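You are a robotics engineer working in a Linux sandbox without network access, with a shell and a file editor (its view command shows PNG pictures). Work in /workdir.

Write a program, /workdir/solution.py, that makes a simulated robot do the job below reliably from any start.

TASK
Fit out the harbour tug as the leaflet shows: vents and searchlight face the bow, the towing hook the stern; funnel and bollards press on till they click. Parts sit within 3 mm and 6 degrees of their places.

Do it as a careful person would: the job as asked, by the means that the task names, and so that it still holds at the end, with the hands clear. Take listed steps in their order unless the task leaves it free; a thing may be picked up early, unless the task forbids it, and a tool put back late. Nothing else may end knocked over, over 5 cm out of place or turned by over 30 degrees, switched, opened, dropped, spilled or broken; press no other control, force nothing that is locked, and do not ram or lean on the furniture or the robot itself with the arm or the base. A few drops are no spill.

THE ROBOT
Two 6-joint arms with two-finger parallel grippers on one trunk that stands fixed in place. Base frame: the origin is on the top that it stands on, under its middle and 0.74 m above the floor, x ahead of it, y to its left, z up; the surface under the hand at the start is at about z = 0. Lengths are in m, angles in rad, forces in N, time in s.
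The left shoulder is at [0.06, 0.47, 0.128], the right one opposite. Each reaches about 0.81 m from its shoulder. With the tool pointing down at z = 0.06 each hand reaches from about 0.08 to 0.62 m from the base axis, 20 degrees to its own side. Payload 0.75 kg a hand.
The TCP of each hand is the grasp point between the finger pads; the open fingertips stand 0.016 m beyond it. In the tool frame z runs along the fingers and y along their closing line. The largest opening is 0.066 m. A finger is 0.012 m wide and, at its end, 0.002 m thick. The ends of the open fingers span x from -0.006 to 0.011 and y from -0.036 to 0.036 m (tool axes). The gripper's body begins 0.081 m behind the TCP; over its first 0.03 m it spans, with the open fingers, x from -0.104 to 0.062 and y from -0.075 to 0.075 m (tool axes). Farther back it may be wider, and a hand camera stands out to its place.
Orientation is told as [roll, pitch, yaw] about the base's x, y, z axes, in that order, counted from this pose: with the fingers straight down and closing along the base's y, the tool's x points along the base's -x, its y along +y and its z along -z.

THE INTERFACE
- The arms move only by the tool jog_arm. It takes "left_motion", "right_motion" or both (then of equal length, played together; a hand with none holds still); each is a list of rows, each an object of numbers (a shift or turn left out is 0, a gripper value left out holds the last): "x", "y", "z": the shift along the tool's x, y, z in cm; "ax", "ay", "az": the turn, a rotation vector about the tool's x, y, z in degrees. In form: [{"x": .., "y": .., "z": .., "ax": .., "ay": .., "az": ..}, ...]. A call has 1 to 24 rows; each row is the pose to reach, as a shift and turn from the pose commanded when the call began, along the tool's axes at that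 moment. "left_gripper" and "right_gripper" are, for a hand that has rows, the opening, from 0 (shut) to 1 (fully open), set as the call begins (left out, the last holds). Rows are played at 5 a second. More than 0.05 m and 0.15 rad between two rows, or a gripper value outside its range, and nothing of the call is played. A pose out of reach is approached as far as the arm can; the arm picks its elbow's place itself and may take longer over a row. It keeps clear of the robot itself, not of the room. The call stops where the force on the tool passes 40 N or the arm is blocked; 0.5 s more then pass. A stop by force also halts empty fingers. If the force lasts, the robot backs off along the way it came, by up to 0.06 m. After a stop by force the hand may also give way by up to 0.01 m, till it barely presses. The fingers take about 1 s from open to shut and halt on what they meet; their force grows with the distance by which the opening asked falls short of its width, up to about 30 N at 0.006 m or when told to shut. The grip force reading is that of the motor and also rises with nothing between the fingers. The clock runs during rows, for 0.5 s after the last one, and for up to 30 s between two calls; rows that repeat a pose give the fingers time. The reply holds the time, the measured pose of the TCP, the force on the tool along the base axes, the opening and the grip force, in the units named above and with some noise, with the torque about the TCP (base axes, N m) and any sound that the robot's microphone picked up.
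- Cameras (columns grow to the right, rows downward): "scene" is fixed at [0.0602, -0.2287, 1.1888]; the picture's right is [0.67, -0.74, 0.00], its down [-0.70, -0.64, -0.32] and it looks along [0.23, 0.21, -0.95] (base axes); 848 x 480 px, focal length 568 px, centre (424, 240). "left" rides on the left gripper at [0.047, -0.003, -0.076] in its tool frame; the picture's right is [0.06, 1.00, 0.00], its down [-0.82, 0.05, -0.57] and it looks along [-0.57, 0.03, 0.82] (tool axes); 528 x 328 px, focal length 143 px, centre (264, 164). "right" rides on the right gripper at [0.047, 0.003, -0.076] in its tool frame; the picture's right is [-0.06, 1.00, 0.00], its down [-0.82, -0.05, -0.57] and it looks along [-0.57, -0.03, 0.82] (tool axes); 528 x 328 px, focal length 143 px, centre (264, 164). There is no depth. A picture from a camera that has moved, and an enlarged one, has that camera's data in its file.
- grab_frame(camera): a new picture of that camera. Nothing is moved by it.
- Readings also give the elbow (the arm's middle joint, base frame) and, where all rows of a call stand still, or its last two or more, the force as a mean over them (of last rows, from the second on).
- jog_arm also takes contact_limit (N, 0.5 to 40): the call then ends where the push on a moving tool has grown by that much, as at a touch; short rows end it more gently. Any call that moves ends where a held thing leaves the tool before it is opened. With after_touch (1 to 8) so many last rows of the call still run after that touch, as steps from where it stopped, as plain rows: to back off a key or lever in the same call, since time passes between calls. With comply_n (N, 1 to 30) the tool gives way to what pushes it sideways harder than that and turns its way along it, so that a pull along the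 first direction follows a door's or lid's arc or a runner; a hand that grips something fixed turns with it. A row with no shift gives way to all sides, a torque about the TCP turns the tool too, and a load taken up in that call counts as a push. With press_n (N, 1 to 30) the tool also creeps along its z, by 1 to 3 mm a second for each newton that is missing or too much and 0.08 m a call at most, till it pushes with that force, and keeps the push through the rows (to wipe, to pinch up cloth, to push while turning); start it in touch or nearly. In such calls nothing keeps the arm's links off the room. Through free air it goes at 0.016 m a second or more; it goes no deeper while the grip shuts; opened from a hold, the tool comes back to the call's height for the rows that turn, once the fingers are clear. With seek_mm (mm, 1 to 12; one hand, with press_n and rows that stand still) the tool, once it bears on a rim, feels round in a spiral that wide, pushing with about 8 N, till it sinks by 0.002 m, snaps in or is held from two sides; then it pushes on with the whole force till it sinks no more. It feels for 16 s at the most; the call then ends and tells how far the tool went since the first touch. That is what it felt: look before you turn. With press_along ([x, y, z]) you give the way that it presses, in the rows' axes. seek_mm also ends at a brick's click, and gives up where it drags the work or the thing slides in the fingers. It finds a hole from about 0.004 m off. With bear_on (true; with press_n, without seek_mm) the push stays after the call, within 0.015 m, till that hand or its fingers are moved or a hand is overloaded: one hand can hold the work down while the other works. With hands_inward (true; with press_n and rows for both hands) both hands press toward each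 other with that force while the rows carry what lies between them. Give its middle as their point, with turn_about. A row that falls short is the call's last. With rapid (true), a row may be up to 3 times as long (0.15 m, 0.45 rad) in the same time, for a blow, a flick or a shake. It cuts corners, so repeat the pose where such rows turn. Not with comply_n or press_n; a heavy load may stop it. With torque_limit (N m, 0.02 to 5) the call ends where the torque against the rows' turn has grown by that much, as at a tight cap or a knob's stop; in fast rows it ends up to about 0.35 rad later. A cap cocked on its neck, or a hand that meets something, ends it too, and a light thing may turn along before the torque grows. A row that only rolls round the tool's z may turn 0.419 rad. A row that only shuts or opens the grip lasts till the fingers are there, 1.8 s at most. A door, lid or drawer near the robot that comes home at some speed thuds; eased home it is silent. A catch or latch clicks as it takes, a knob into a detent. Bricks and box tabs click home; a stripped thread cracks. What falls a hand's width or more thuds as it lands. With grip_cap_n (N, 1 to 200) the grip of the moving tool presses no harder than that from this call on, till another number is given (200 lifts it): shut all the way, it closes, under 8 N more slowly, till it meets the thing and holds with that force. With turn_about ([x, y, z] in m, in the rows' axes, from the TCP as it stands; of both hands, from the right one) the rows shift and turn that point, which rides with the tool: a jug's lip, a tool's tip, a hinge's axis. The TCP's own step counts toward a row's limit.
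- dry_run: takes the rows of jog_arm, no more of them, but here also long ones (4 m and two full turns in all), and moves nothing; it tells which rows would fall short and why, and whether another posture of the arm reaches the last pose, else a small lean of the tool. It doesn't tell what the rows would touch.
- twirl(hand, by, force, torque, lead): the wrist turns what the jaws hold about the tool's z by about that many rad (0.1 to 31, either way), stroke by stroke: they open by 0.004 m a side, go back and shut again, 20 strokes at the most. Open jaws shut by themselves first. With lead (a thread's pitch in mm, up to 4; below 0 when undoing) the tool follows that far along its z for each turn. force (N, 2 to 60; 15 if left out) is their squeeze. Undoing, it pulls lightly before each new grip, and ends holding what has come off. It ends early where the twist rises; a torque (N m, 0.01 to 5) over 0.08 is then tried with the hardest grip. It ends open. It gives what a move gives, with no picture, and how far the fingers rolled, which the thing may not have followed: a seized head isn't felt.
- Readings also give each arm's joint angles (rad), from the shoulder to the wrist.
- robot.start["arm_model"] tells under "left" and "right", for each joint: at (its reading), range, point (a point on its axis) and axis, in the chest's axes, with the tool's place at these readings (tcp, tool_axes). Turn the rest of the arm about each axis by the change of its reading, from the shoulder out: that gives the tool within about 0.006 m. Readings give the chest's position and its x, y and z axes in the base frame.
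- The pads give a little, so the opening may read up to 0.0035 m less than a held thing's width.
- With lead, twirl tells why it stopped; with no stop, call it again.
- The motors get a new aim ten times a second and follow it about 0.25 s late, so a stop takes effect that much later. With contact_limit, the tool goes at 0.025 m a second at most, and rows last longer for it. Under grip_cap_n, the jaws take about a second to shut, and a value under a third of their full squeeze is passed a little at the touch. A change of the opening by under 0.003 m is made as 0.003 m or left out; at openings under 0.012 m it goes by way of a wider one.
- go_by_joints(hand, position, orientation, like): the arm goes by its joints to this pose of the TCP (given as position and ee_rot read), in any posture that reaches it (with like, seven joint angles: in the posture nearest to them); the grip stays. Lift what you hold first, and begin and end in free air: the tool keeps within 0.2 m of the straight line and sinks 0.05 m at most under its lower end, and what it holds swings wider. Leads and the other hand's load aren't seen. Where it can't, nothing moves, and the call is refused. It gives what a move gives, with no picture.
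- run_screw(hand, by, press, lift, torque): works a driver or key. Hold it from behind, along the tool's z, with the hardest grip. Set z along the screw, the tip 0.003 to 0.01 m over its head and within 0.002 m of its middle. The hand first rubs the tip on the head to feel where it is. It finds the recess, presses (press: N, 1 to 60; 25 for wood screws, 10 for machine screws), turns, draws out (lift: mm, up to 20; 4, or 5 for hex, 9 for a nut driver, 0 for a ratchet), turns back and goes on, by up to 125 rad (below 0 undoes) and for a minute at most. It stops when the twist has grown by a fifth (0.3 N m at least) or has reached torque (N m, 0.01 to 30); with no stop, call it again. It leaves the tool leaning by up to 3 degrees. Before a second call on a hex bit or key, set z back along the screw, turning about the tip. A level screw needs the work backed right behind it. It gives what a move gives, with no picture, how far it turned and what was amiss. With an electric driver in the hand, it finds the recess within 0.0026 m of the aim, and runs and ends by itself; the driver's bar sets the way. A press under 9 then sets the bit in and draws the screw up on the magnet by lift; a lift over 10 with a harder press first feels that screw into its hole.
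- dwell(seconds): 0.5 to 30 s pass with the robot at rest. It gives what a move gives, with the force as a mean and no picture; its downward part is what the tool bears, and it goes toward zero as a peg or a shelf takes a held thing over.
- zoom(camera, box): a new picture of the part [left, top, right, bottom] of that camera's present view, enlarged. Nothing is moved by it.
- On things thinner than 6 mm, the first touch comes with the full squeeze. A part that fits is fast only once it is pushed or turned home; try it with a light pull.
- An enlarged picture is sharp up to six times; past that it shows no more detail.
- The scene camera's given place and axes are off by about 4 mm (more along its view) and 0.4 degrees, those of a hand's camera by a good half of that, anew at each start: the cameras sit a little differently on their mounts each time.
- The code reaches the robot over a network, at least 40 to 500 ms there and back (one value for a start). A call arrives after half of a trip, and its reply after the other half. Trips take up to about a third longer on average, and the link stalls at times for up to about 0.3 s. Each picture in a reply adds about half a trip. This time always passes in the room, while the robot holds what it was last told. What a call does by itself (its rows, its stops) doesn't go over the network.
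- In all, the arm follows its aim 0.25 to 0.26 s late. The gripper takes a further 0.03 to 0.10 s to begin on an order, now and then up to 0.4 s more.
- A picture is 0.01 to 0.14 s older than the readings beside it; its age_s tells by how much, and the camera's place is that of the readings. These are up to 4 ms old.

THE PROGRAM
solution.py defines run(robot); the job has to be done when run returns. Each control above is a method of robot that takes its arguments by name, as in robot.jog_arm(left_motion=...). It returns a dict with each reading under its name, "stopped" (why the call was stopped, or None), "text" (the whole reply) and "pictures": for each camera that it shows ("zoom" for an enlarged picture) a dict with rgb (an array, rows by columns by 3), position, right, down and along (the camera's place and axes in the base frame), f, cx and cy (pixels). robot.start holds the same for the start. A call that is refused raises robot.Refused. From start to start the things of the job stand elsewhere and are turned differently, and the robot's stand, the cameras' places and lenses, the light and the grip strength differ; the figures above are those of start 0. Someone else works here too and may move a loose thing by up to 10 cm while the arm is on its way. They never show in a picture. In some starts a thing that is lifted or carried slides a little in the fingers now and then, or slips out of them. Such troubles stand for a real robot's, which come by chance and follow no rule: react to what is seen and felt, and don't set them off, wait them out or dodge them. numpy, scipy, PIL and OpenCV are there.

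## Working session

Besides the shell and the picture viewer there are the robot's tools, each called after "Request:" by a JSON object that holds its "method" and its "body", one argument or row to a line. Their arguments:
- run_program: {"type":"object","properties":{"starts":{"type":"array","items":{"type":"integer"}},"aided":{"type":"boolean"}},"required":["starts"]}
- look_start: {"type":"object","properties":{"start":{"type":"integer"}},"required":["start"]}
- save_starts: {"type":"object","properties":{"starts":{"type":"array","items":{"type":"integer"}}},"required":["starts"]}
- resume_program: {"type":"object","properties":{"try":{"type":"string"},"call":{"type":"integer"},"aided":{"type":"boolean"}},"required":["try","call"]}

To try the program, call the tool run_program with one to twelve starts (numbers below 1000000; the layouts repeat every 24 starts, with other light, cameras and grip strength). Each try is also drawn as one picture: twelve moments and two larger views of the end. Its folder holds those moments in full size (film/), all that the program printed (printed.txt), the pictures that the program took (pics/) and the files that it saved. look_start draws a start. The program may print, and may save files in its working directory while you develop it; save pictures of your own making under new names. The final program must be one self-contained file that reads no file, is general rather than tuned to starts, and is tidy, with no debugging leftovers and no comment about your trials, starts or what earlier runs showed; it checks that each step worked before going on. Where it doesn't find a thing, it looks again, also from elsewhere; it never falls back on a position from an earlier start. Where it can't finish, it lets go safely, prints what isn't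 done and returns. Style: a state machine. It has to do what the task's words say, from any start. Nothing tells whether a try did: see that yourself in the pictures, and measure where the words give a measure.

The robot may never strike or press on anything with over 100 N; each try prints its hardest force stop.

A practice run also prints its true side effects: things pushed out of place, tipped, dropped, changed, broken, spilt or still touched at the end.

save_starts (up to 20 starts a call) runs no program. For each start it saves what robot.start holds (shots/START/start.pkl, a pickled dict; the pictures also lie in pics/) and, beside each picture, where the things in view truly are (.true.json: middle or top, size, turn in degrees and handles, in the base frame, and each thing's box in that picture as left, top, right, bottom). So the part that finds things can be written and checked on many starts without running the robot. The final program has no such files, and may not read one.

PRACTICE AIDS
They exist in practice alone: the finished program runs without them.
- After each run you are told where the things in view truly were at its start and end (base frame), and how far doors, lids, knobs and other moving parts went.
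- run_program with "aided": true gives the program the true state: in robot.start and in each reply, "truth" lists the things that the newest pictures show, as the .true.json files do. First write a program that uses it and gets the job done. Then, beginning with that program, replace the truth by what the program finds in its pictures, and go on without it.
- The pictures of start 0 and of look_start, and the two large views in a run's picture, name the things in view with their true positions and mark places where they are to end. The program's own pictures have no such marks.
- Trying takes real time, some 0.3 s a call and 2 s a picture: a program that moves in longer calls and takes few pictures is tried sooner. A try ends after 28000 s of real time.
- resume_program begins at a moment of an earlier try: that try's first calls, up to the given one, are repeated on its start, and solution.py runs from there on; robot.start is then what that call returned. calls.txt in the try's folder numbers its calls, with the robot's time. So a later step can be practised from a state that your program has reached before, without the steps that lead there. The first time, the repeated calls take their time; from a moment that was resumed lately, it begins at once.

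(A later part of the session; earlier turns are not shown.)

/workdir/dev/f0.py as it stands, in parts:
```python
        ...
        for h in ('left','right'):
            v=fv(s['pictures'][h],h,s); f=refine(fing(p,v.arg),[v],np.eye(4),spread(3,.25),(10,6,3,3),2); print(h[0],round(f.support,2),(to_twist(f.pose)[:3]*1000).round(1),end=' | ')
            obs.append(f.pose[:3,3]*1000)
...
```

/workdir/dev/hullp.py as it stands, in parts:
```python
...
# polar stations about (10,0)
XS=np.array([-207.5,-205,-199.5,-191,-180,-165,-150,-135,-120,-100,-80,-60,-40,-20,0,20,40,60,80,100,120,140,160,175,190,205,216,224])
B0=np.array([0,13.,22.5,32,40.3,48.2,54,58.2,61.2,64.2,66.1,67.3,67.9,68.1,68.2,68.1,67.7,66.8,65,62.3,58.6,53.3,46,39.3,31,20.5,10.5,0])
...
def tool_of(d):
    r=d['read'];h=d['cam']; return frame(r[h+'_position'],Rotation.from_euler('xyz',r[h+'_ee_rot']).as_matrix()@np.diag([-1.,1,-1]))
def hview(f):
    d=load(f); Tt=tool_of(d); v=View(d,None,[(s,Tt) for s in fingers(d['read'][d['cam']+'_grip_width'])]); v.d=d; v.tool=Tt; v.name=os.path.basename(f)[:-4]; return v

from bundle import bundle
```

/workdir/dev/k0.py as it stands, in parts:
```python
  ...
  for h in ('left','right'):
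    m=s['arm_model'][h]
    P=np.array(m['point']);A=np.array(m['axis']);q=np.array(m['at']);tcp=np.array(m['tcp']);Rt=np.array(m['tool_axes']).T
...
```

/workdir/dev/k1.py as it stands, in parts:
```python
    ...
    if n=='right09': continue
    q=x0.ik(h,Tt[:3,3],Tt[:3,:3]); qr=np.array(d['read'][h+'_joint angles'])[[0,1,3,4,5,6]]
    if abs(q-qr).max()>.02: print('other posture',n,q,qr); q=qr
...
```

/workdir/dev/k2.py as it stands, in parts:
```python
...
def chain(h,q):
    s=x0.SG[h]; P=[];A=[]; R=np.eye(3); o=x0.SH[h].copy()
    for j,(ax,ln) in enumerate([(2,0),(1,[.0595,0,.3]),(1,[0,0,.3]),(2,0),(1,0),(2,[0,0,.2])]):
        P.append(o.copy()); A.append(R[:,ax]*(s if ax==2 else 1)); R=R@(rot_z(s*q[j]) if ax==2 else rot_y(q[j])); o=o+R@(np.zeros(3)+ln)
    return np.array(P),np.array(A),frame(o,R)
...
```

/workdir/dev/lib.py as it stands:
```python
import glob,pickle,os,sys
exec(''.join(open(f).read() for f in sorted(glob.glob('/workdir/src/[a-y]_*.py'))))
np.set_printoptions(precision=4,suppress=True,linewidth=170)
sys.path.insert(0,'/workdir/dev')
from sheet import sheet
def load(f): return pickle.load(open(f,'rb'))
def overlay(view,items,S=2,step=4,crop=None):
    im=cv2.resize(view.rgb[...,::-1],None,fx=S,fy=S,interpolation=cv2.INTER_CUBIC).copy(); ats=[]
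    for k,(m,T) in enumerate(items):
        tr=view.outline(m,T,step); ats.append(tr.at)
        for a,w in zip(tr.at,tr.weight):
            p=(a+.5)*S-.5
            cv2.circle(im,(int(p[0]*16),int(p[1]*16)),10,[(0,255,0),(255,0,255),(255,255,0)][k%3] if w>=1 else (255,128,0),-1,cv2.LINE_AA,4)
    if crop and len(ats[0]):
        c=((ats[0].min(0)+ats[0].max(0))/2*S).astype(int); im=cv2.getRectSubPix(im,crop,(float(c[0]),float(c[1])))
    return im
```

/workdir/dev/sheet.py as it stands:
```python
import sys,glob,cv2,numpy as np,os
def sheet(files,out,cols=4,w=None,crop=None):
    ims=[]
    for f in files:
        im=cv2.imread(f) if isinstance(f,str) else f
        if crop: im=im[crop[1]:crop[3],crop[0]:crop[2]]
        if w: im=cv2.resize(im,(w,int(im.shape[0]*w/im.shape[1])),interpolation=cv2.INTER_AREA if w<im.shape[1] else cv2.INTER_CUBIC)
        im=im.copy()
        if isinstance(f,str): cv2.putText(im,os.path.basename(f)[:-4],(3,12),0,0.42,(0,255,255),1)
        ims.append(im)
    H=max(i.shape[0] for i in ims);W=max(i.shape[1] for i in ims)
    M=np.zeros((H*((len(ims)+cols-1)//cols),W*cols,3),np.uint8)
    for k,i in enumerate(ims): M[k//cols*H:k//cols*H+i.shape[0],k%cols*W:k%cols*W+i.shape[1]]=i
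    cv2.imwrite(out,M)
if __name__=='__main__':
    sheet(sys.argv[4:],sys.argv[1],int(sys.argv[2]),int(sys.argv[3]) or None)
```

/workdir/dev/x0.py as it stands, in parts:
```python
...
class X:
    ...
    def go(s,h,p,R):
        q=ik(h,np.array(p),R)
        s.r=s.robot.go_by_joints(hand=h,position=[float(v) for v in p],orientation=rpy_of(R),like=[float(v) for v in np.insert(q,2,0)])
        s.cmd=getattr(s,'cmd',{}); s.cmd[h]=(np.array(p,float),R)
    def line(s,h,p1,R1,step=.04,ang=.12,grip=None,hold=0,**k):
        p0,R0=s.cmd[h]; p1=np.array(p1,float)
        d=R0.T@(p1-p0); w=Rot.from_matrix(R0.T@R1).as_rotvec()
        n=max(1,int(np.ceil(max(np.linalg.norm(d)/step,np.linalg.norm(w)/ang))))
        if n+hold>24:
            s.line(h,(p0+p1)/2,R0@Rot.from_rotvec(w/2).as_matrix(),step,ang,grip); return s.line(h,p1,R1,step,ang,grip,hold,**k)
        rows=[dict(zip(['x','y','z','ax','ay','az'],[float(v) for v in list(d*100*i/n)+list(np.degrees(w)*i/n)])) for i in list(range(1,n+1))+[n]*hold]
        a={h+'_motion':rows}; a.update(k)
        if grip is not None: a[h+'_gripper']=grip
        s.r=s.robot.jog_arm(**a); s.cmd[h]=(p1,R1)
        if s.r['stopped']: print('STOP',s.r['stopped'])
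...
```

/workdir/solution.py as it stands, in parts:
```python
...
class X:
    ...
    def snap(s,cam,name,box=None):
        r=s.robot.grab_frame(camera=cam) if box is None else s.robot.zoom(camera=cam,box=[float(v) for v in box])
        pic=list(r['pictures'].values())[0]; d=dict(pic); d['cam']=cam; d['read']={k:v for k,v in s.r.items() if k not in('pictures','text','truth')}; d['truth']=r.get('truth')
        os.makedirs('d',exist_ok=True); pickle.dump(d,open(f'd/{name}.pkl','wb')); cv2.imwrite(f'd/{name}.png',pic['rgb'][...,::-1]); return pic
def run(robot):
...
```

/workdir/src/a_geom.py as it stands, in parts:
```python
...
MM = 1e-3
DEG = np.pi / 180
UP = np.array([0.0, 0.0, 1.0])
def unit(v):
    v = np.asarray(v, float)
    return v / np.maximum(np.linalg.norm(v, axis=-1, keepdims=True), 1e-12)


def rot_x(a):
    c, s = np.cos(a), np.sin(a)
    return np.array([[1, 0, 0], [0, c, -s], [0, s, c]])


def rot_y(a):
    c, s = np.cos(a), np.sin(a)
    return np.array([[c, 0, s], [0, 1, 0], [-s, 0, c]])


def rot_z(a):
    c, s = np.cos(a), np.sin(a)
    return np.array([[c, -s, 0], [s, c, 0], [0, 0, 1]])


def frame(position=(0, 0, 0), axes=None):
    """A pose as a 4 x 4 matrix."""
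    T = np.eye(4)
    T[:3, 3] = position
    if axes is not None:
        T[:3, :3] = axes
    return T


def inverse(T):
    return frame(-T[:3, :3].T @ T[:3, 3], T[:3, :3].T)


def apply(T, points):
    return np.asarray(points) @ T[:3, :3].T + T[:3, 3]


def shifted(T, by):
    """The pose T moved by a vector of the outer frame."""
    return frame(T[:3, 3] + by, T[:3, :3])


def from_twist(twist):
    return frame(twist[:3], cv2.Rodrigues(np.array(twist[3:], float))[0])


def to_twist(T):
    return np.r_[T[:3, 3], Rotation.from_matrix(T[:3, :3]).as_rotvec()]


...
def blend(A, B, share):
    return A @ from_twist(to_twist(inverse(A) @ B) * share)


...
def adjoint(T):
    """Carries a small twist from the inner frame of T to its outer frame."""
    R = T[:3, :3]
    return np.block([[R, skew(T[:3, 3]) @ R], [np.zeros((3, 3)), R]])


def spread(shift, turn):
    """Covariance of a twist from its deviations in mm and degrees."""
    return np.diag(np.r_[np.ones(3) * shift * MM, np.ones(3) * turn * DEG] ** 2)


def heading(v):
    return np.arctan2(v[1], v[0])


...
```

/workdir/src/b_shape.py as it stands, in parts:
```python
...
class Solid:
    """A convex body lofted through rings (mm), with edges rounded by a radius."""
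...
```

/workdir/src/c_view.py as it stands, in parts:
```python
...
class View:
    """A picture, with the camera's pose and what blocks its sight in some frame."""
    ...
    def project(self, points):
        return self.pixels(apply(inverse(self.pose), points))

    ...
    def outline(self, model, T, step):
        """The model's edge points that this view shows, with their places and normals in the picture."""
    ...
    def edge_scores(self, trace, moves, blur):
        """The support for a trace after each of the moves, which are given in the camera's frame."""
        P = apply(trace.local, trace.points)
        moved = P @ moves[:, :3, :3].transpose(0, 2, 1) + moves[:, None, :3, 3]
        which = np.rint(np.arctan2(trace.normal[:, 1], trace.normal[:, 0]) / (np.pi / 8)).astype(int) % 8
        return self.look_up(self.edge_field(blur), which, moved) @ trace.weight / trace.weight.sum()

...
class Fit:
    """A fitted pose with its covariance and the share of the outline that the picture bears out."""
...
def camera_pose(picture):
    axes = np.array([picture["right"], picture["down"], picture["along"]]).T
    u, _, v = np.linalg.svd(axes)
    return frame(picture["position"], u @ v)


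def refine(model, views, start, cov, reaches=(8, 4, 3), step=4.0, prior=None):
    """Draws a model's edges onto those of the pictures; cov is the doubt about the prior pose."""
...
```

```bash
cd /workdir && cat > src/e_arm.py <<'E'

# ---------------------------------------------------------------- the arms

SIDES = ("left", "right")
DOWNWARD = np.diag([-1.0, 1.0, -1.0])
UPPER_ARM, FOREARM, HAND = np.array([0.0595, 0.0, 0.3]), 0.3, 0.2
FULL_OPENING = 0.066
JOINT_STIFFNESS = np.array([40.0, 140.0, 180.0, 45.0, 50.0, 8.0])
# By how much a joint's aim must lead it: constant, per N m of weight, and the same two for its friction.
USUAL_LEAD = 1e-3 * np.array([[0, 0, 2.0, 0], [0, -2.5, 4.5, 1.25], [0, -2.1, 3.0, 1.0],
                              [0, -5.0, 3.3, 1.0], [0, -5.0, 4.5, 1.0], [0, 0, 2.5, 0]])


class Trouble(Exception):
    """A step did not go as it should."""


def spin(axis, angles):
    """Rotation matrices about one coordinate axis."""
    i, j = (axis + 1) % 3, (axis + 2) % 3
    R = np.zeros(np.shape(angles) + (3, 3))
    R[..., axis, axis] = 1
    R[..., i, i] = R[..., j, j] = np.cos(angles)
    R[..., j, i] = np.sin(angles)
    R[..., i, j] = -R[..., j, i]
    return R


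def frames(positions, axes):
    T = np.zeros(np.broadcast_shapes(np.shape(positions)[:-1], np.shape(axes)[:-2]) + (4, 4))
    T[..., :3, :3], T[..., :3, 3], T[..., 3, 3] = axes, positions, 1
    return T


class Chain:
    """The kinematics of one arm; angles and poses may come in stacks."""

    def __init__(self, model, chest):
        self.sense = np.sign(model["axis"][0][2])
        self.shoulder = np.add(chest, model["point"][1])
        self.limits = np.delete(model["range"], 2, 0)

    def links(self, q):
        """Places and axes of the six joints, and the tool's pose."""
        q = np.asarray(q, float)
        at, R = np.broadcast_to(self.shoulder, q.shape[:-1] + (3,)), np.eye(3)
        places, axes = [], []
        steps = (0 * UP, UPPER_ARM, FOREARM * UP, 0 * UP, 0 * UP, HAND * UP)
        for j, (axis, step) in enumerate(zip((2, 1, 1, 2, 1, 2), steps)):
            sense = self.sense if axis == 2 else 1
            R = R @ spin(axis, sense * q[..., j])
            places.append(at)
            axes.append(sense * R[..., axis])
            at = at + R @ step
        return np.stack(places, -2), np.stack(axes, -2), frames(at, R)

    def pose(self, q):
        return self.links(q)[2]

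    def solve(self, T):
        """Joint angles for tool poses, and how far they stay from every limit (below 0: out of reach)."""
        wrist = T[..., :3, 3] - HAND * T[..., :3, 2] - self.shoulder
        swing, out = np.arctan2(wrist[..., 1], wrist[..., 0]), np.hypot(wrist[..., 0], wrist[..., 1])
        length, crook = np.linalg.norm(UPPER_ARM), np.arctan2(UPPER_ARM[0], UPPER_ARM[2])
        bend = np.arccos(np.clip(((wrist ** 2).sum(-1) - length ** 2 - FOREARM ** 2) / (2 * length * FOREARM), -1, 1))
        lift = np.arctan2(out, wrist[..., 2]) - crook - np.arctan2(
            FOREARM * np.sin(bend), length + FOREARM * np.cos(bend))
        M = np.swapaxes(spin(2, swing) @ spin(1, lift + bend + crook), -1, -2) @ T[..., :3, :3]
        q = np.stack([self.sense * swing, lift, bend + crook, self.sense * np.arctan2(M[..., 1, 2], M[..., 0, 2]),
                      np.arccos(np.clip(M[..., 2, 2], -1, 1)),
                      self.sense * np.arctan2(M[..., 2, 1], -M[..., 2, 0])], -1)
        slack = np.minimum(q - self.limits[:, 0], self.limits[:, 1] - q).min(-1)
        others = (bend - 0.2, q[..., 4] - 0.25, 2.0 - np.abs(q[..., 3]), 2.3 - np.abs(swing), 3 * (out - 0.08))
        return q, np.min([slack, *others], 0)

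    def jacobian(self, q):
        """The tool's speed and spin in the base frame for each joint."""
        places, axes, T = self.links(q)
        return np.swapaxes(np.concatenate([np.cross(axes, T[..., None, :3, 3] - places), axes], -1), -1, -2)

    def weight(self, q):
        """Roughly the torque that the arm's own weight puts on each joint."""
        places, axes, T = self.links(q)
        masses = ((1, 0.8, places[..., 1:3, :].mean(-2)), (2, 0.75, places[..., 2:4, :].mean(-2)),
                  (5, 0.9, T[..., :3, 3] - 0.11 * T[..., :3, 2] - 0.01 * T[..., :3, 0]))
        return sum((np.arange(6) <= last) * (np.cross(centre[..., None, :] - places, -9.81 * mass * UP) * axes).sum(-1)
                   for last, mass, centre in masses)


class Arm:
    """Moves one arm along true joint angles, allowing for its offsets, its sag and its friction."""

    def __init__(self, rig, side):
        self.rig, self.side = rig, side
        start = rig.robot.start
        self.chain = Chain(start["arm_model"][side], start["chest position"])
        self.mount = inverse(self.told_pose()) @ camera_pose(start["pictures"][side])
        self.aim = self.told_pose()
        self.lead = USUAL_LEAD.copy()
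        self.lead_cov = np.tile(np.diag([1.0, 0.6, 1.0, 0.3]) ** 2 * 1e-6, (6, 1, 1))
        self.lead_cov[3:, 1, 1] *= 25
        self.load = None

    def told_pose(self):
        reading = self.rig.reading
        axes = Rotation.from_euler("xyz", reading[self.side + "_ee_rot"]).as_matrix() @ DOWNWARD
        return frame(reading[self.side + "_position"], axes)

    def told_joints(self):
        return self.chain.solve(self.told_pose())[0]

    def joints(self):
        q = self.told_joints()
        return q + self.rig.errors.of_joints(self, q)

    def pose(self):
        return self.chain.pose(self.joints())

    def lens(self):
        """The camera's pose in the tool frame."""
        return self.mount @ from_twist(self.rig.errors.of_mount(self))

    def opening(self):
        return self.rig.reading[self.side + "_grip_width"]

    def lead_terms(self, q, sense):
        weight = self.chain.weight(q)
        return np.stack([np.ones_like(weight), weight, sense, sense * np.abs(weight)], -1)

    def learn_lead(self, q, sense):
        """Learns from a move through free air by how much the joints trail their aims."""
        terms, lead = self.lead_terms(q, sense), self.chain.solve(self.aim)[0] - q
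        for j in np.nonzero(np.abs(sense) > 0.99)[0]:
            pull = self.lead_cov[j] @ terms[j]
            doubt, miss = terms[j] @ pull + 0.0025 ** 2, lead[j] - self.lead[j] @ terms[j]
            if miss ** 2 < 12 * doubt:
                self.lead[j] += pull * miss / doubt
                self.lead_cov[j] -= np.outer(pull, pull) / doubt

    def take_up(self):
        """Gives the arm a first aim, a little above where it stands."""
        self.aim = shifted(self.told_pose(), 0.02 * UP)
        self.rig.call("go_by_joints", hand=self.side, position=self.aim[:3, 3].tolist(),
                      orientation=Rotation.from_matrix(self.aim[:3, :3] @ DOWNWARD).as_euler("xyz").tolist(),
                      like=self.rig.reading[self.side + "_joint angles"])

    def play(self, aims, opening=None, **options):
        """Sends poses to the motors as rows; tells why the arm was stopped, if it was."""
        if opening is not None:
            options[self.side + "_gripper"] = float(np.clip(opening / FULL_OPENING, 0, 1))
        while len(aims):
            rows, last = [], self.aim
            for aim in aims[:24]:
                twist = to_twist(inverse(self.aim) @ aim)
                if rows and np.linalg.norm(twist[3:]) > 2.6:
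                    break
                rows.append(dict(zip(("x", "y", "z", "ax", "ay", "az"), np.r_[twist[:3] * 100, twist[3:] / DEG].tolist())))
                last = aim
            reading = self.rig.call("jog_arm", **{self.side + "_motion": rows}, **options)
            self.aim, aims = last, aims[len(rows):]
            if reading["stopped"]:
                self.aim = self.told_pose()
                return reading["stopped"]
        return None

    def follow(self, path, pace=0.04, push=None, opening=None, rest=0, **options):
        """Goes along true joint angles at pace m a row; push is a force to bear on something with at the end."""
        here = self.told_joints()
        path = np.atleast_2d(path)
        path = np.r_[[here], path - self.rig.errors.of_joints(self, path)]
        sense = np.clip(np.diff(path, axis=0) / 0.0015, -1, 1)
        for k in range(1, len(sense)):
            sense[k] = np.where(np.abs(sense[k]) < 1, np.clip(sense[k - 1] + 2 * sense[k], -1, 1), sense[k])
        aims = path[1:] + (self.lead_terms(path[1:], sense) * self.lead).sum(-1)
        if push is not None:
            aims[-1] += self.chain.jacobian(path[-1])[:3].T @ push / JOINT_STIFFNESS
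        aims = np.r_[[self.chain.solve(self.aim)[0]], aims]
        fine = np.concatenate([np.linspace(a, b, int(np.abs(b - a).max() / 0.02) + 2)[1:] for a, b in zip(aims, aims[1:])])
        fine = np.r_[aims[:1], fine]
        poses = self.chain.pose(fine)
        turn = Rotation.from_matrix(np.swapaxes(poses[:-1, :3, :3], 1, 2) @ poses[1:, :3, :3]).magnitude()
        shift = np.linalg.norm(np.diff(poses[:, :3, 3], axis=0), axis=1)
        length = np.r_[0, np.cumsum(np.maximum(shift / pace, turn / min(0.14, 8 * pace)) + 1e-9)]
        marks = np.linspace(0, length[-1], int(np.ceil(length[-1])) + 1)[1:]
        rows = self.chain.pose(np.array([np.interp(marks, length, joint) for joint in fine.T]).T)
        stopped = self.play(list(rows) + [rows[-1]] * rest, opening, **options)
        if not stopped and push is None and not options:
            self.learn_lead(self.told_joints(), sense[-1] * (np.abs(path[-1] - path[max(-4, -len(path))]) > 0.012))
        return stopped

    def straight(self, start, end):
        """Joint angles along a straight line between two tool poses, or None where it leaves the reach."""
        shift, turn = gap(start, end)
        shares = np.linspace(0, 1, int(max(shift / 0.012, turn / 0.08)) + 2)[1:]
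        path, slack = self.chain.solve(np.array([blend(start, end, share) for share in shares]))
        jumps = np.abs(np.diff(np.r_[[self.chain.solve(start)[0]], path], axis=0)).max()
        return path if slack.min() > -0.03 and jumps < 0.6 else None

    def slide(self, target, pace=0.02, **options):
        """Takes the tool straight to a pose."""
        path = self.straight(self.pose(), target)
        if path is None:
            raise Trouble("the way leaves the arm's reach")
        return self.follow(path, pace, **options)

    def set_fingers(self, opening, **options):
        self.play([self.aim] * (3 + int(abs(opening - self.opening()) / 0.012)), opening, **options)
E
cat > src/f_rig.py <<'E'

# ---------------------------------------------------------------- the robot and what it gets wrong

SAGGING = [1, 2, 4]


class Errors:
    """A running estimate of the joints' offsets and sag, the cameras' mounts and the hull's place."""

    BLOCKS = {"left": slice(0, 15), "right": slice(15, 30), "scene": slice(30, 36), "hull": slice(36, 42)}

    def __init__(self):
        arm = np.r_[[0.025] * 6, [0.0015, 0.0025, 0.008], [2 * MM] * 3, [0.3 * DEG] * 3]
        scene = np.r_[4 * MM, 4 * MM, 8 * MM, [0.45 * DEG] * 3]
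        hull = np.r_[30 * MM, 30 * MM, 0.3 * MM, 0.03 * DEG, 0.03 * DEG, 4 * DEG]
        self.values, self.cov = np.zeros(42), np.diag(np.r_[arm, arm, scene, hull] ** 2)

    def of(self, name):
        return self.values[self.BLOCKS[name]]

    def of_joints(self, arm, q):
        values = self.of(arm.side)
        return values[:6] + arm.chain.weight(q) * (values[6:9] @ np.eye(6)[SAGGING])

    def of_mount(self, arm):
        return self.of(arm.side)[9:]

    def learn(self, reach, doubt, twist, left):
        """Takes in a fit: reach tells how the errors move the fitted pose, doubt and left its covariances."""
        gain = self.cov @ reach.T @ np.linalg.inv(doubt)
        self.values = self.values + gain @ twist
        self.cov = self.cov - gain @ (doubt - left) @ gain.T


class Shot:
    """A picture, with what the arm read when it was taken."""

    def __init__(self, rig, camera, picture):
        self.rig, self.camera, self.picture = rig, camera, picture
        self.arm = rig.arms.get(camera)
        if self.arm:
            self.told, self.opening = self.arm.told_joints(), self.arm.opening()

    def tool(self):
        return self.arm.chain.pose(self.told + self.rig.errors.of_joints(self.arm, self.told))

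    def pose(self):
        if self.arm:
            return self.tool() @ self.arm.lens()
        return camera_pose(self.picture) @ from_twist(self.rig.errors.of("scene"))

    def reach(self, T):
        """How the errors move a thing at the pose T, as this picture shows it, in the thing's own frame."""
        reach = np.zeros((6, 42))
        block = reach[:, Errors.BLOCKS[self.camera]]
        block[:, -6:] = -adjoint(inverse(T) @ self.pose())
        if self.arm:
            joints = -adjoint(inverse(T) @ frame(self.tool()[:3, 3])) @ self.arm.chain.jacobian(self.told)
            block[:, :6], block[:, 6:9] = joints, (joints * self.arm.chain.weight(self.told))[:, SAGGING]
        return reach

    def wobble(self, T):
        """The doubt about a thing's pose that no error accounts for."""
        if not self.arm:
            return spread(0.3, 0.05)
        carry = adjoint(inverse(T) @ self.tool())
        return carry @ spread(0.45, 0.15) @ carry.T

    def doubt(self, T):
        reach = self.reach(T)
        return reach @ self.rig.errors.cov @ reach.T + self.wobble(T)


class Rig:
    """The robot with its latest readings."""

    def __init__(self, robot):
        self.robot, self.reading = robot, dict(robot.start)
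        self.errors = Errors()
        self.arms = {side: Arm(self, side) for side in SIDES}
        self.wide = {name: {key: value for key, value in picture.items() if key != "rgb"}
                     for name, picture in robot.start["pictures"].items()}
        self.shapes = {name: np.array(np.shape(picture["rgb"])[1::-1]) for name, picture in robot.start["pictures"].items()}

    def call(self, control, **arguments):
        try:
            reply = getattr(self.robot, control)(**arguments)
        except self.robot.Refused as refusal:
            raise Trouble(f"{control} was refused: {refusal}") from refusal
        if "pictures" not in reply or not reply["pictures"]:
            self.reading.update(reply)
        return reply

    def eye(self, camera):
        if camera in self.arms:
            return self.arms[camera].pose() @ self.arms[camera].lens()
        return camera_pose(self.wide[camera]) @ from_twist(self.errors.of("scene"))

    def shoot(self, camera, points=None, border=0.0, most=6.0):
        """Takes a picture, enlarged to show the points with a border (m) round them."""
        shape, lens = self.shapes[camera], self.wide[camera]
        if points is not None:
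            local = apply(inverse(self.eye(camera)), points)
            scale = lens["f"] / np.maximum(local[:, 2:], 0.02)
            at = local[:, :2] * scale + [lens["cx"], lens["cy"]]
            low, high = np.clip((at - border * scale).min(0), 0, shape), np.clip((at + border * scale).max(0), 0, shape)
            share = max(((high - low) / shape).max(), 1 / most)
            if share < 0.95:
                return self.zoom(camera, (low + high) / 2, share)
        return Shot(self, camera, self.call("grab_frame", camera=camera)["pictures"][camera])

    def zoom(self, camera, middle, share):
        shape = self.shapes[camera]
        corner = np.clip(middle - share * shape / 2, 0, (1 - share) * shape)
        box = np.r_[corner, np.minimum(corner + share * shape, shape)]
        return Shot(self, camera, self.call("zoom", camera=camera, box=box.tolist())["pictures"]["zoom"])
E
python3 - <<'E'
import sys; sys.path.insert(0,'dev')
from lib import *
s=load('shots/0/start.pkl')
class R: start=s
rig=Rig(R()); a=rig.arms['left']; print(a.told_joints(), s['left_joint angles'], a.chain.weight(a.told_joints())); print(a.chain.pose(a.told_joints())-a.told_pose())
a=rig.arms['right']; print(a.told_joints(), s['right_joint angles'],a.mount)
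E
sed -n 1,30p runs/006_start7/calls.txt | head -8; python3 -c "
import json;print(json.load(open('/workdir/runs/006_start7/pics/'+sorted(__import__('os').listdir('/workdir/runs/006_start7/pics'))[8]))) "; ls runs/006_start7/pics | head -12; du -sh runs; df -h /workdir
```

```text
[0.8671 0.1002 1.206  0.0033 1.8486 0.8659] [0.869, 0.099, 0.0, 1.208, 0.002, 1.848, 0.866] [ 0.      5.4629  3.6685  0.0624  0.0467 -0.0007]
[[ 0. -0.  0.  0.]
 [-0.  0.  0. -0.]
 [-0. -0.  0.  0.]
 [ 0.  0.  0.  0.]]
[0.9151 0.3501 1.0048 0.0018 1.8008 0.9084] [0.915, 0.351, 0.0, 1.004, 0.003, 1.801, 0.908] [[-0.0597 -0.817  -0.5736  0.046 ]
 [ 0.9982 -0.0482 -0.0352  0.0022]
 [ 0.0011 -0.5747  0.8184 -0.0766]
 [ 0.      0.      0.      1.    ]]
1 2.7 s go_by_joints
2 5.4 s go_by_joints
3 5.6 s grab_frame
4 5.8 s zoom
5 9.1 s go_by_joints
6 10.1 s jog_arm
7 11.3 s jog_arm
8 11.5 s zoom
{'position': [0.037, 0.2355, 1.0635], 'right': [-0.8205, -0.5716, 0.0], 'down': [-0.5577, 0.8006, -0.2192], 'along': [0.1253, -0.1798, -0.9757], 'f': 1249.0, 'cx': 530.9, 'cy': 305.5, 'age_s': 0.123}
000_left.json
000_left.png
000_right.json
000_right.png
000_scene.json
000_scene.png
004_scene.json
004_scene.png
005_zoom.json
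005_zoom.png
010_zoom.json
010_zoom.png
231M	runs
Filesystem      Size  Used Avail Use% Mounted on
/dev/vda        252G  1.7G   80G   3% /
```

```bash
cd /workdir && python3 - <<'E'
import sys; sys.path.insert(0,'dev')
from hullp import *
for h in SIDES:
    M=[];Q=[]
    s=load('shots/7/start.pkl'); ch=Chain(s['arm_model'][h],[0,0,.128])
    for f in sorted(glob.glob(f'runs/006_start7/d/{h}*.pkl')):
        d=load(f); M.append(to_twist(inverse(tool_of(d))@camera_pose(d))); Q.append(ch.solve(tool_of(d))[0]-np.delete(d['read'][h+'_joint angles'],2))
    M=np.array(M)*1000; print(h,M.mean(0),M.std(0)); Q=np.array(Q)*1000; print(np.median(Q,0),np.median(np.abs(Q-np.median(Q,0)),0)*1.48)
    for i in range(12):
        s=load(f'shots/{i}/start.pkl'); d=dict(s['pictures'][h],read=s,cam=h); print('  ',i,(to_twist(inverse(tool_of(d))@camera_pose(d))*1000).round(1),d['f'])
E
```

```text
left [  45.7832   -3.5789  -75.4486 -490.6254 -461.8221 1460.9771] [0.1468 0.167  0.1864 1.4474 2.0657 1.0673]
[-0.0566  0.3444 -1.2747  0.3696  1.234   0.9547] [0.8636 1.0221 1.2344 1.1049 0.6738 1.4445]
   0 [  46.1   -3.8  -75.1 -491.6 -462.2 1460.4] 142.6
   1 [  45.7   -3.7  -75.4 -490.7 -459.1 1458.6] 142.6
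   2 [  45.6   -3.6  -75.4 -490.4 -461.5 1459.8] 142.6
   3 [  45.6   -3.7  -75.2 -490.5 -460.6 1458.2] 142.6
   4 [  45.7   -3.5  -75.5 -491.1 -461.9 1457.9] 142.6
   5 [  45.7   -3.5  -75.6 -490.3 -461.6 1460.9] 142.6
   6 [  45.9   -3.5  -75.3 -489.8 -460.1 1460.9] 142.6
   7 [  45.9   -3.6  -75.5 -490.5 -465.4 1459.9] 142.6
   8 [  46.    -3.4  -75.4 -492.1 -462.7 1459.5] 142.6
   9 [  45.8   -3.8  -75.5 -489.8 -460.7 1460.2] 142.6
   10 [  45.6   -3.8  -75.2 -490.7 -462.  1459.4] 142.6
   11 [  46.3   -3.6  -75.6 -490.6 -461.6 1458.9] 142.6
right [  46.4359    1.869   -76.7385 -467.9944 -498.1511 1575.3489] [0.1782 0.1832 0.1657 1.4986 2.4945 1.0635]
[-0.3648  0.249  -1.2323  0.2867  0.6767  0.9338] [0.6074 1.3829 1.5001 1.207  1.4027 0.5757]
   0 [  46.     2.2  -76.6 -467.8 -498.4 1574.1] 142.6
   1 [  46.7    1.8  -77.  -468.3 -497.4 1574.3] 142.6
   2 [  46.3    1.8  -76.6 -469.4 -498.2 1575.6] 142.6
   3 [  46.7    2.   -76.8 -469.1 -495.8 1573.1] 142.6
   4 [  46.9    2.1  -76.6 -469.6 -498.3 1573.7] 142.6
   5 [  46.4    1.9  -76.6 -470.2 -499.  1574.2] 142.6
   6 [  46.5    2.   -76.3 -468.5 -498.9 1574. ] 142.6
   7 [  46.8    2.2  -76.6 -468.2 -501.7 1575.2] 142.6
   8 [  46.4    2.2  -76.7 -470.3 -499.9 1573.8] 142.6
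   9 [  46.6    2.1  -76.9 -468.9 -496.4 1574. ] 142.6
   10 [  46.5    1.9  -76.7 -469.4 -497.2 1574.3] 142.6
   11 [  46.3    1.8  -76.8 -469.5 -495.9 1572.9] 142.6
```

```bash
cd /workdir && cat >> src/c_view.py <<'E'


def guesses(model, view, T, cov, budget=6000, keep=3):
    """The poses, within the doubt about T, at which the model's edges meet most of the picture's."""
    trace = view.outline(model, T, 4.0)
    if len(trace.at) > 160:
        trace = view.outline(model, T, len(trace.at) / 35)
    if len(trace.at) < 8:
        return [], 0.0
    root = np.linalg.cholesky(cov)
    pull = view.jacobian(trace) @ root
    power, ways = np.linalg.eigh(pull.T @ pull / len(pull))
    sways, ways = np.sqrt(np.maximum(power[:1:-1], 1e-9)), root @ ways[:, :1:-1]
    step = 2.0
    while np.prod(2 * (3 * sways // step) + 1) > 2 * budget:
        step *= 1.2
    grid = np.stack(np.meshgrid(*[np.arange(-(3 * s // step), 3 * s // step + 1) * step / s for s in sways]), -1)
    grid = grid.reshape(-1, len(sways))
    grid = grid[np.linalg.norm(grid, axis=1) < 3.3]
    twists = grid @ ways.T
    moves = frames(twists[:, :3], Rotation.from_rotvec(twists[:, 3:]).as_matrix())
    scores = view.edge_scores(trace, trace.local @ moves @ inverse(trace.local), 2 * int(0.8 * step + 0.5) + 1)
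    scores = scores - 0.006 * (grid ** 2).sum(1)
    found = []
    while len(found) < keep and scores.max() > (0.8 * found[0][0] if found else -1):
        k = scores.argmax()
        found.append((scores[k], T @ moves[k]))
        scores[np.linalg.norm((grid - grid[k]) * sways, axis=1) < 2.5 * step] = -2
    return [(score, pose) for score, pose in found], step


def locate(model, view, T, cov, step=4.0, budget=6000):
    """Fits a model near the pose T, searching as widely as the doubt about it asks."""
    found, coarse = guesses(model, view, T, cov, budget)
    reaches = [int(reach) for reach in np.geomspace(max(2.5 * coarse, 6), 3, 3 + (coarse > 3))]
    fits = [refine(model, [view], pose, cov, reaches, step, T) for _, pose in found]
    return max(fits, key=lambda fit: fit.support, default=Fit(T, cov))
E
python3 - <<'E'
import re
s=open('/workdir/src/e_arm.py').read()
i=s.index('def spin('); j=s.index('class Chain')
part=s[i:j]; open('/workdir/src/e_arm.py','w').write(s[:i]+s[j:])
a=open('/workdir/src/a_geom.py').read()
k=a.index('def frame(')
open('/workdir/src/a_geom.py','w').write(a[:k]+part+a[k:])
E
cat > dev/tmp_things.py <<'E'
# provisional hull and fingers for data runs
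import pickle
_p=pickle.load(open('/workdir/dev/h2.pkl','rb'))[0]
_p={k:v*1.016 for k,v in _p.items()}; _p['deck']=78.; _p['h']=2.; _p.update(pc=1.2,pt=3.8,sc=1.8,si=1.,sh=7.6,mh=7.6,ph=7.6)
exec(open('/workdir/dev/hullp.py').read().replace('from lib import *','').replace('from bundle import bundle','').replace('XS=np.array','XS=1.016*np.array'))
HULL=hull(_p); HULL.edges[(HULL.edges[:,14]==.3)&(HULL.edges[:,13]==0),14]=0
def finger_solids(w):
    S=[]
    for s in (1,-1):
        y=w*500
        ring=lambda z,xa,xb,e,t:[[xb,s*(y+e),z],[xb,s*(y+e+t),z],[xa,s*(y+e+t),z],[xa,s*(y+e),z]]
        S.append(Solid([ring(15.5,-2.4,8,0,1),ring(-20.5,-14,14.8,2.9,13.6)],'black',crease=.3))
        S.append(Solid([ring(-20.5,-14,14.8,2.9,13.6),ring(-70,-30,32,2.9,30)],'black',crease=.3))
    return S
def view_of(shot):
    T=shot.tool() if shot.arm else None
    return View(shot.picture,shot.pose(),[(s,T) for s in finger_solids(shot.opening)] if shot.arm else [])
def deck_guesses(view):
    X,Y=np.meshgrid(np.arange(0,.7,.004),np.arange(-.5,.5,.004),indexing='ij')
    im=cv2.remap(view.image,view.project(np.stack([X,Y,0*X+.078],-1)).astype(np.float32),None,cv2.INTER_LINEAR)+1
    grey=np.median(im[im.min(2)>2],0); c=np.log(im/grey); warm=(c[...,0]-c[...,2]>.35)&(c[...,0]>0)
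    warm=cv2.morphologyEx(warm.astype(np.uint8),cv2.MORPH_OPEN,np.ones((3,3)))
    n,lab,st,_=cv2.connectedComponentsWithStats(warm); out=[]
    for k in np.argsort(-st[1:,4])[:3]+1:
        P=np.c_[X[lab==k],Y[lab==k]]; w,V=np.linalg.eigh(np.cov(P.T))
        for s in (1,-1): out.append(frame([*P.mean(0),0],rot_z(heading(s*V[:,1]))))
    return out
class Site:
    def __init__(s,rig): s.rig=rig; s.base=None
    def hull(s): return s.base@from_twist(s.rig.errors.of('hull'))
    def first(s,shot):
        v=view_of(shot); fits=[locate(HULL,v,T,spread([15,15,1],[.1,.1,4]),3) for T in deck_guesses(v)]
        f=max(fits,key=lambda f:f.support); s.base=frame([*f.pose[:2,3],0],rot_z(heading(f.pose[:3,0]))); return [round(f.support,2) for f in fits]
    def learn(s,shot):
        T=s.hull(); v=view_of(shot); E=s.rig.errors; R=shot.reach(T); R[:,Errors.BLOCKS['hull']]=np.eye(6)
        C=R@E.cov@R.T+shot.wobble(T); f=locate(HULL,v,T,C); tw=to_twist(inverse(T)@f.pose)
        if f.support>.55 and f.count>60: E.learn(R,C,tw,f.cov)
        return f,tw,np.sqrt(tw@np.linalg.solve(C,tw))
def save(shot,name,extra=None):
    import os; os.makedirs('d',exist_ok=True)
    d=dict(shot.picture,cam=shot.camera,read={k:v for k,v in shot.rig.reading.items() if k not in('pictures','text','truth','arm_model')},est=shot.pose(),tool=shot.tool() if shot.arm else None,**(extra or {}))
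    pickle.dump(d,open(f'd/{name}.pkl','wb'))
def tool_at(p,yaw,pitch=0,roll=0): return frame(p,rot_z(yaw)@rot_y(pitch)@rot_x(roll)@DOWNWARD)
def hop(arm,T,z=.26):
    c=arm.chain; A=arm.pose(); up=lambda P:shifted(P,UP*max(0,z-P[2,3]))
    qs=[c.solve(P)[0] for P in (A,up(A),up(T),T)]
    r=arm.follow(np.concatenate([np.linspace(a,b,6)[1:] for a,b in zip(qs,qs[1:])]))
    if r: print('STOP',r)
PARK={'left':tool_at([.25,.5,.35],0),'right':tool_at([.25,-.5,.35],0)}
E
cat > dev/mk.sh <<'E'
#!/bin/bash
# usage: mk.sh script.py  -> solution.py = src + script
cd /workdir; cat src/[a-y]_*.py "$@" > solution.py
E
chmod +x dev/mk.sh
cat > dev/rA.py <<'E'
def run(robot):
    np.set_printoptions(precision=1,suppress=True,linewidth=170)
    rig=Rig(robot); site=Site(rig); rng=np.random.default_rng(int(robot.start['pictures']['scene']['f']*10))
    for h,a in rig.arms.items(): a.take_up()
    for h,a in rig.arms.items():
        hop(a,PARK[h],.3)
        for w in (.066,.04,.018,0):
            a.set_fingers(w); save(rig.zoom(h,np.array([264,170]),.42),f'fing_{h}{int(w*1000)}')
        a.set_fingers(.066)
    s=rig.shoot('scene'); save(s,'scene'); print(site.first(s),site.base[:2,3]*1000,heading(site.base[:3,0])/DEG)
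    s=rig.shoot('scene',apply(site.hull(),[HULL.low,HULL.high]),.07); save(s,'scene_hull'); f,tw,m=site.learn(s); print('scene',f.support,m)
    for i,x in enumerate((.1,.42)):
        for j,y in enumerate((-.33,0,.33)):
            save(rig.shoot('scene',np.array([[x+a*.16,y+b*.165,0] for a in(1,-1) for b in(1,-1)]),.01),f'tile{i}{j}')
    for h,a in rig.arms.items():
        sg=-1 if h=='left' else 1; k=0; H=site.hull()
        feats=[[-165,0],[-156,37],[-156,-37],[-110,0],[-70,0],[-29,0]] if h=='left' else [[29,0],[71,0],[118,0],[130,40],[130,-40],[162,0]]
        tries=0
        while k<24 and tries<20000:
            tries+=1; H=site.hull(); near=k>=6
            tgt=apply(H,np.r_[feats[k%6],78]*MM) if near else apply(H,[sg*rng.uniform(0,.1),0,.078])
            az=heading(tgt-a.chain.shoulder)
            T=tool_at([0,0,0],az+rng.uniform(-2.8,2.8),rng.uniform(-.3,.6),rng.uniform(-.35,.35))
            p=tgt-T[:3,:3]@(np.array([.046,0,-.075])+unit([-.25,0,.97])*(rng.uniform(.135,.16) if near else rng.uniform(.2,.27))); T[:3,3]=p
            box=apply(T,np.array([[x,y,z] for x,z in((-.106,-.085),(.063,-.07),(0,.016)) for y in (-.075,.075)]))
            if box[:,2].min()<(.118 if near else .17) or box[:,0].max()>H[0,3]+.15 or box[:,0].min()<.1 or a.chain.solve(T)[1]<.05 or a.chain.solve(shifted(T,.1*UP))[1]<0: continue
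            if near and any(np.hypot(*(np.array(o['centre'][:2])-p[:2]))<.09 for o in robot.start['truth'] if o['name']=='mast') and p[2]<.16: continue
            hop(a,T,.22); e=to_twist(inverse(T)@a.pose())*1000
            s=rig.zoom(h,np.array([264,93]),.57); f,tw,m=site.learn(s); save(s,f'{h}{k:02d}',dict(hull=site.hull(),fit=f.pose,sup=f.support))
            print(h,k,'move',e,'sup %.2f n %d m %.1f'%(f.support,f.count,m))
            if near: save(rig.shoot(h,[tgt],.03 if abs(feats[k%6][0])<80 else .012),f'{h}{k:02d}z',dict(hull=site.hull()))
            k+=1
        hop(a,PARK[h],.3)
        print(rig.errors.of(h)*1000); print(a.lead*1000)
    print(site.hull()[:3,3]*1000,heading(site.hull()[:3,0])/DEG,rig.errors.of('scene')*1000)
E
dev/mk.sh dev/tmp_things.py dev/rA.py; python3 - <<'E'
import sys,time; sys.path.insert(0,'dev')
exec(open('solution.py').read())
for i in (1,4,5,7,10):
    class R: start=pickle.load(open(f'shots/{i}/start.pkl','rb'))
    rig=Rig(R()); site=Site(rig); t=time.time(); s=Shot(rig,'scene',R.start['pictures']['scene']); print(site.first(s),site.base[:2,3],heading(site.base[:3,0])/DEG,time.time()-t)
    f,tw,m=site.learn(s); print(f.support,m)
    for h in SIDES:
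        t=time.time();f,tw,m=site.learn(Shot(rig,h,R.start['pictures'][h])); print(h,f.support,f.count,m,time.time()-t)
E
```

```text
[np.float64(0.69), np.float64(0.92), np.float64(0.12), np.float64(0.13), np.float64(0.1), np.float64(0.11)] [0.36497733 0.0611286 ] -89.99437772688016 0.21987366676330566
0.9191970703120229 0.25881050341245554
left 0.8610354897076057 210 1.8159114461083832 0.042562246322631836
right 0.859758924489392 70 1.8964494758440362 0.020508289337158203
[np.float64(0.51), np.float64(0.73), np.float64(0.21), np.float64(0.23), np.float64(0.11), np.float64(0.09)] [ 0.37490985 -0.03354419] -89.84291995362793 0.14837956428527832
0.7598924468784404 1.2792040872711448
left 0.8861182567298441 190 2.439237395889862 0.04462480545043945
right 0.8572123490602084 237 1.9336957347226964 0.03926730155944824
[np.float64(0.64), np.float64(0.9), np.float64(0.11), np.float64(0.11), np.float64(0.09), np.float64(0.04)] [ 0.31889534 -0.04698467] -89.93729104152939 0.1974647045135498
0.9004719206285157 0.7711214571446483
left 0.845644186102348 61 1.93206743608748 0.02276134490966797
right 0.8231831066928168 184 0.748937206712642 0.05182290077209473
[np.float64(0.67), np.float64(0.9), np.float64(0.11), np.float64(0.11), np.float64(0.08), np.float64(0.07)] [0.26418559 0.05576566] -90.01397690517317 0.1979990005493164
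0.9239771485247587 0.7063954939157493
left 0.8230182138581019 264 0.8277806022477738 0.0477137565612793
right 0.9245078178002737 221 1.3308775733579115 0.04909706115722656
[np.float64(0.65), np.float64(0.91), np.float64(0.07), np.float64(0.07), np.float64(0.11), np.float64(0.09)] [0.28467804 0.0108711 ] -89.94349628704087 0.17310309410095215
0.9186358330300106 0.4778905895955063
left 0.9036443715839219 251 1.6421576460339777 0.060170650482177734
right 0.9189793230188215 256 1.876641392943414 0.053215742111206055
```

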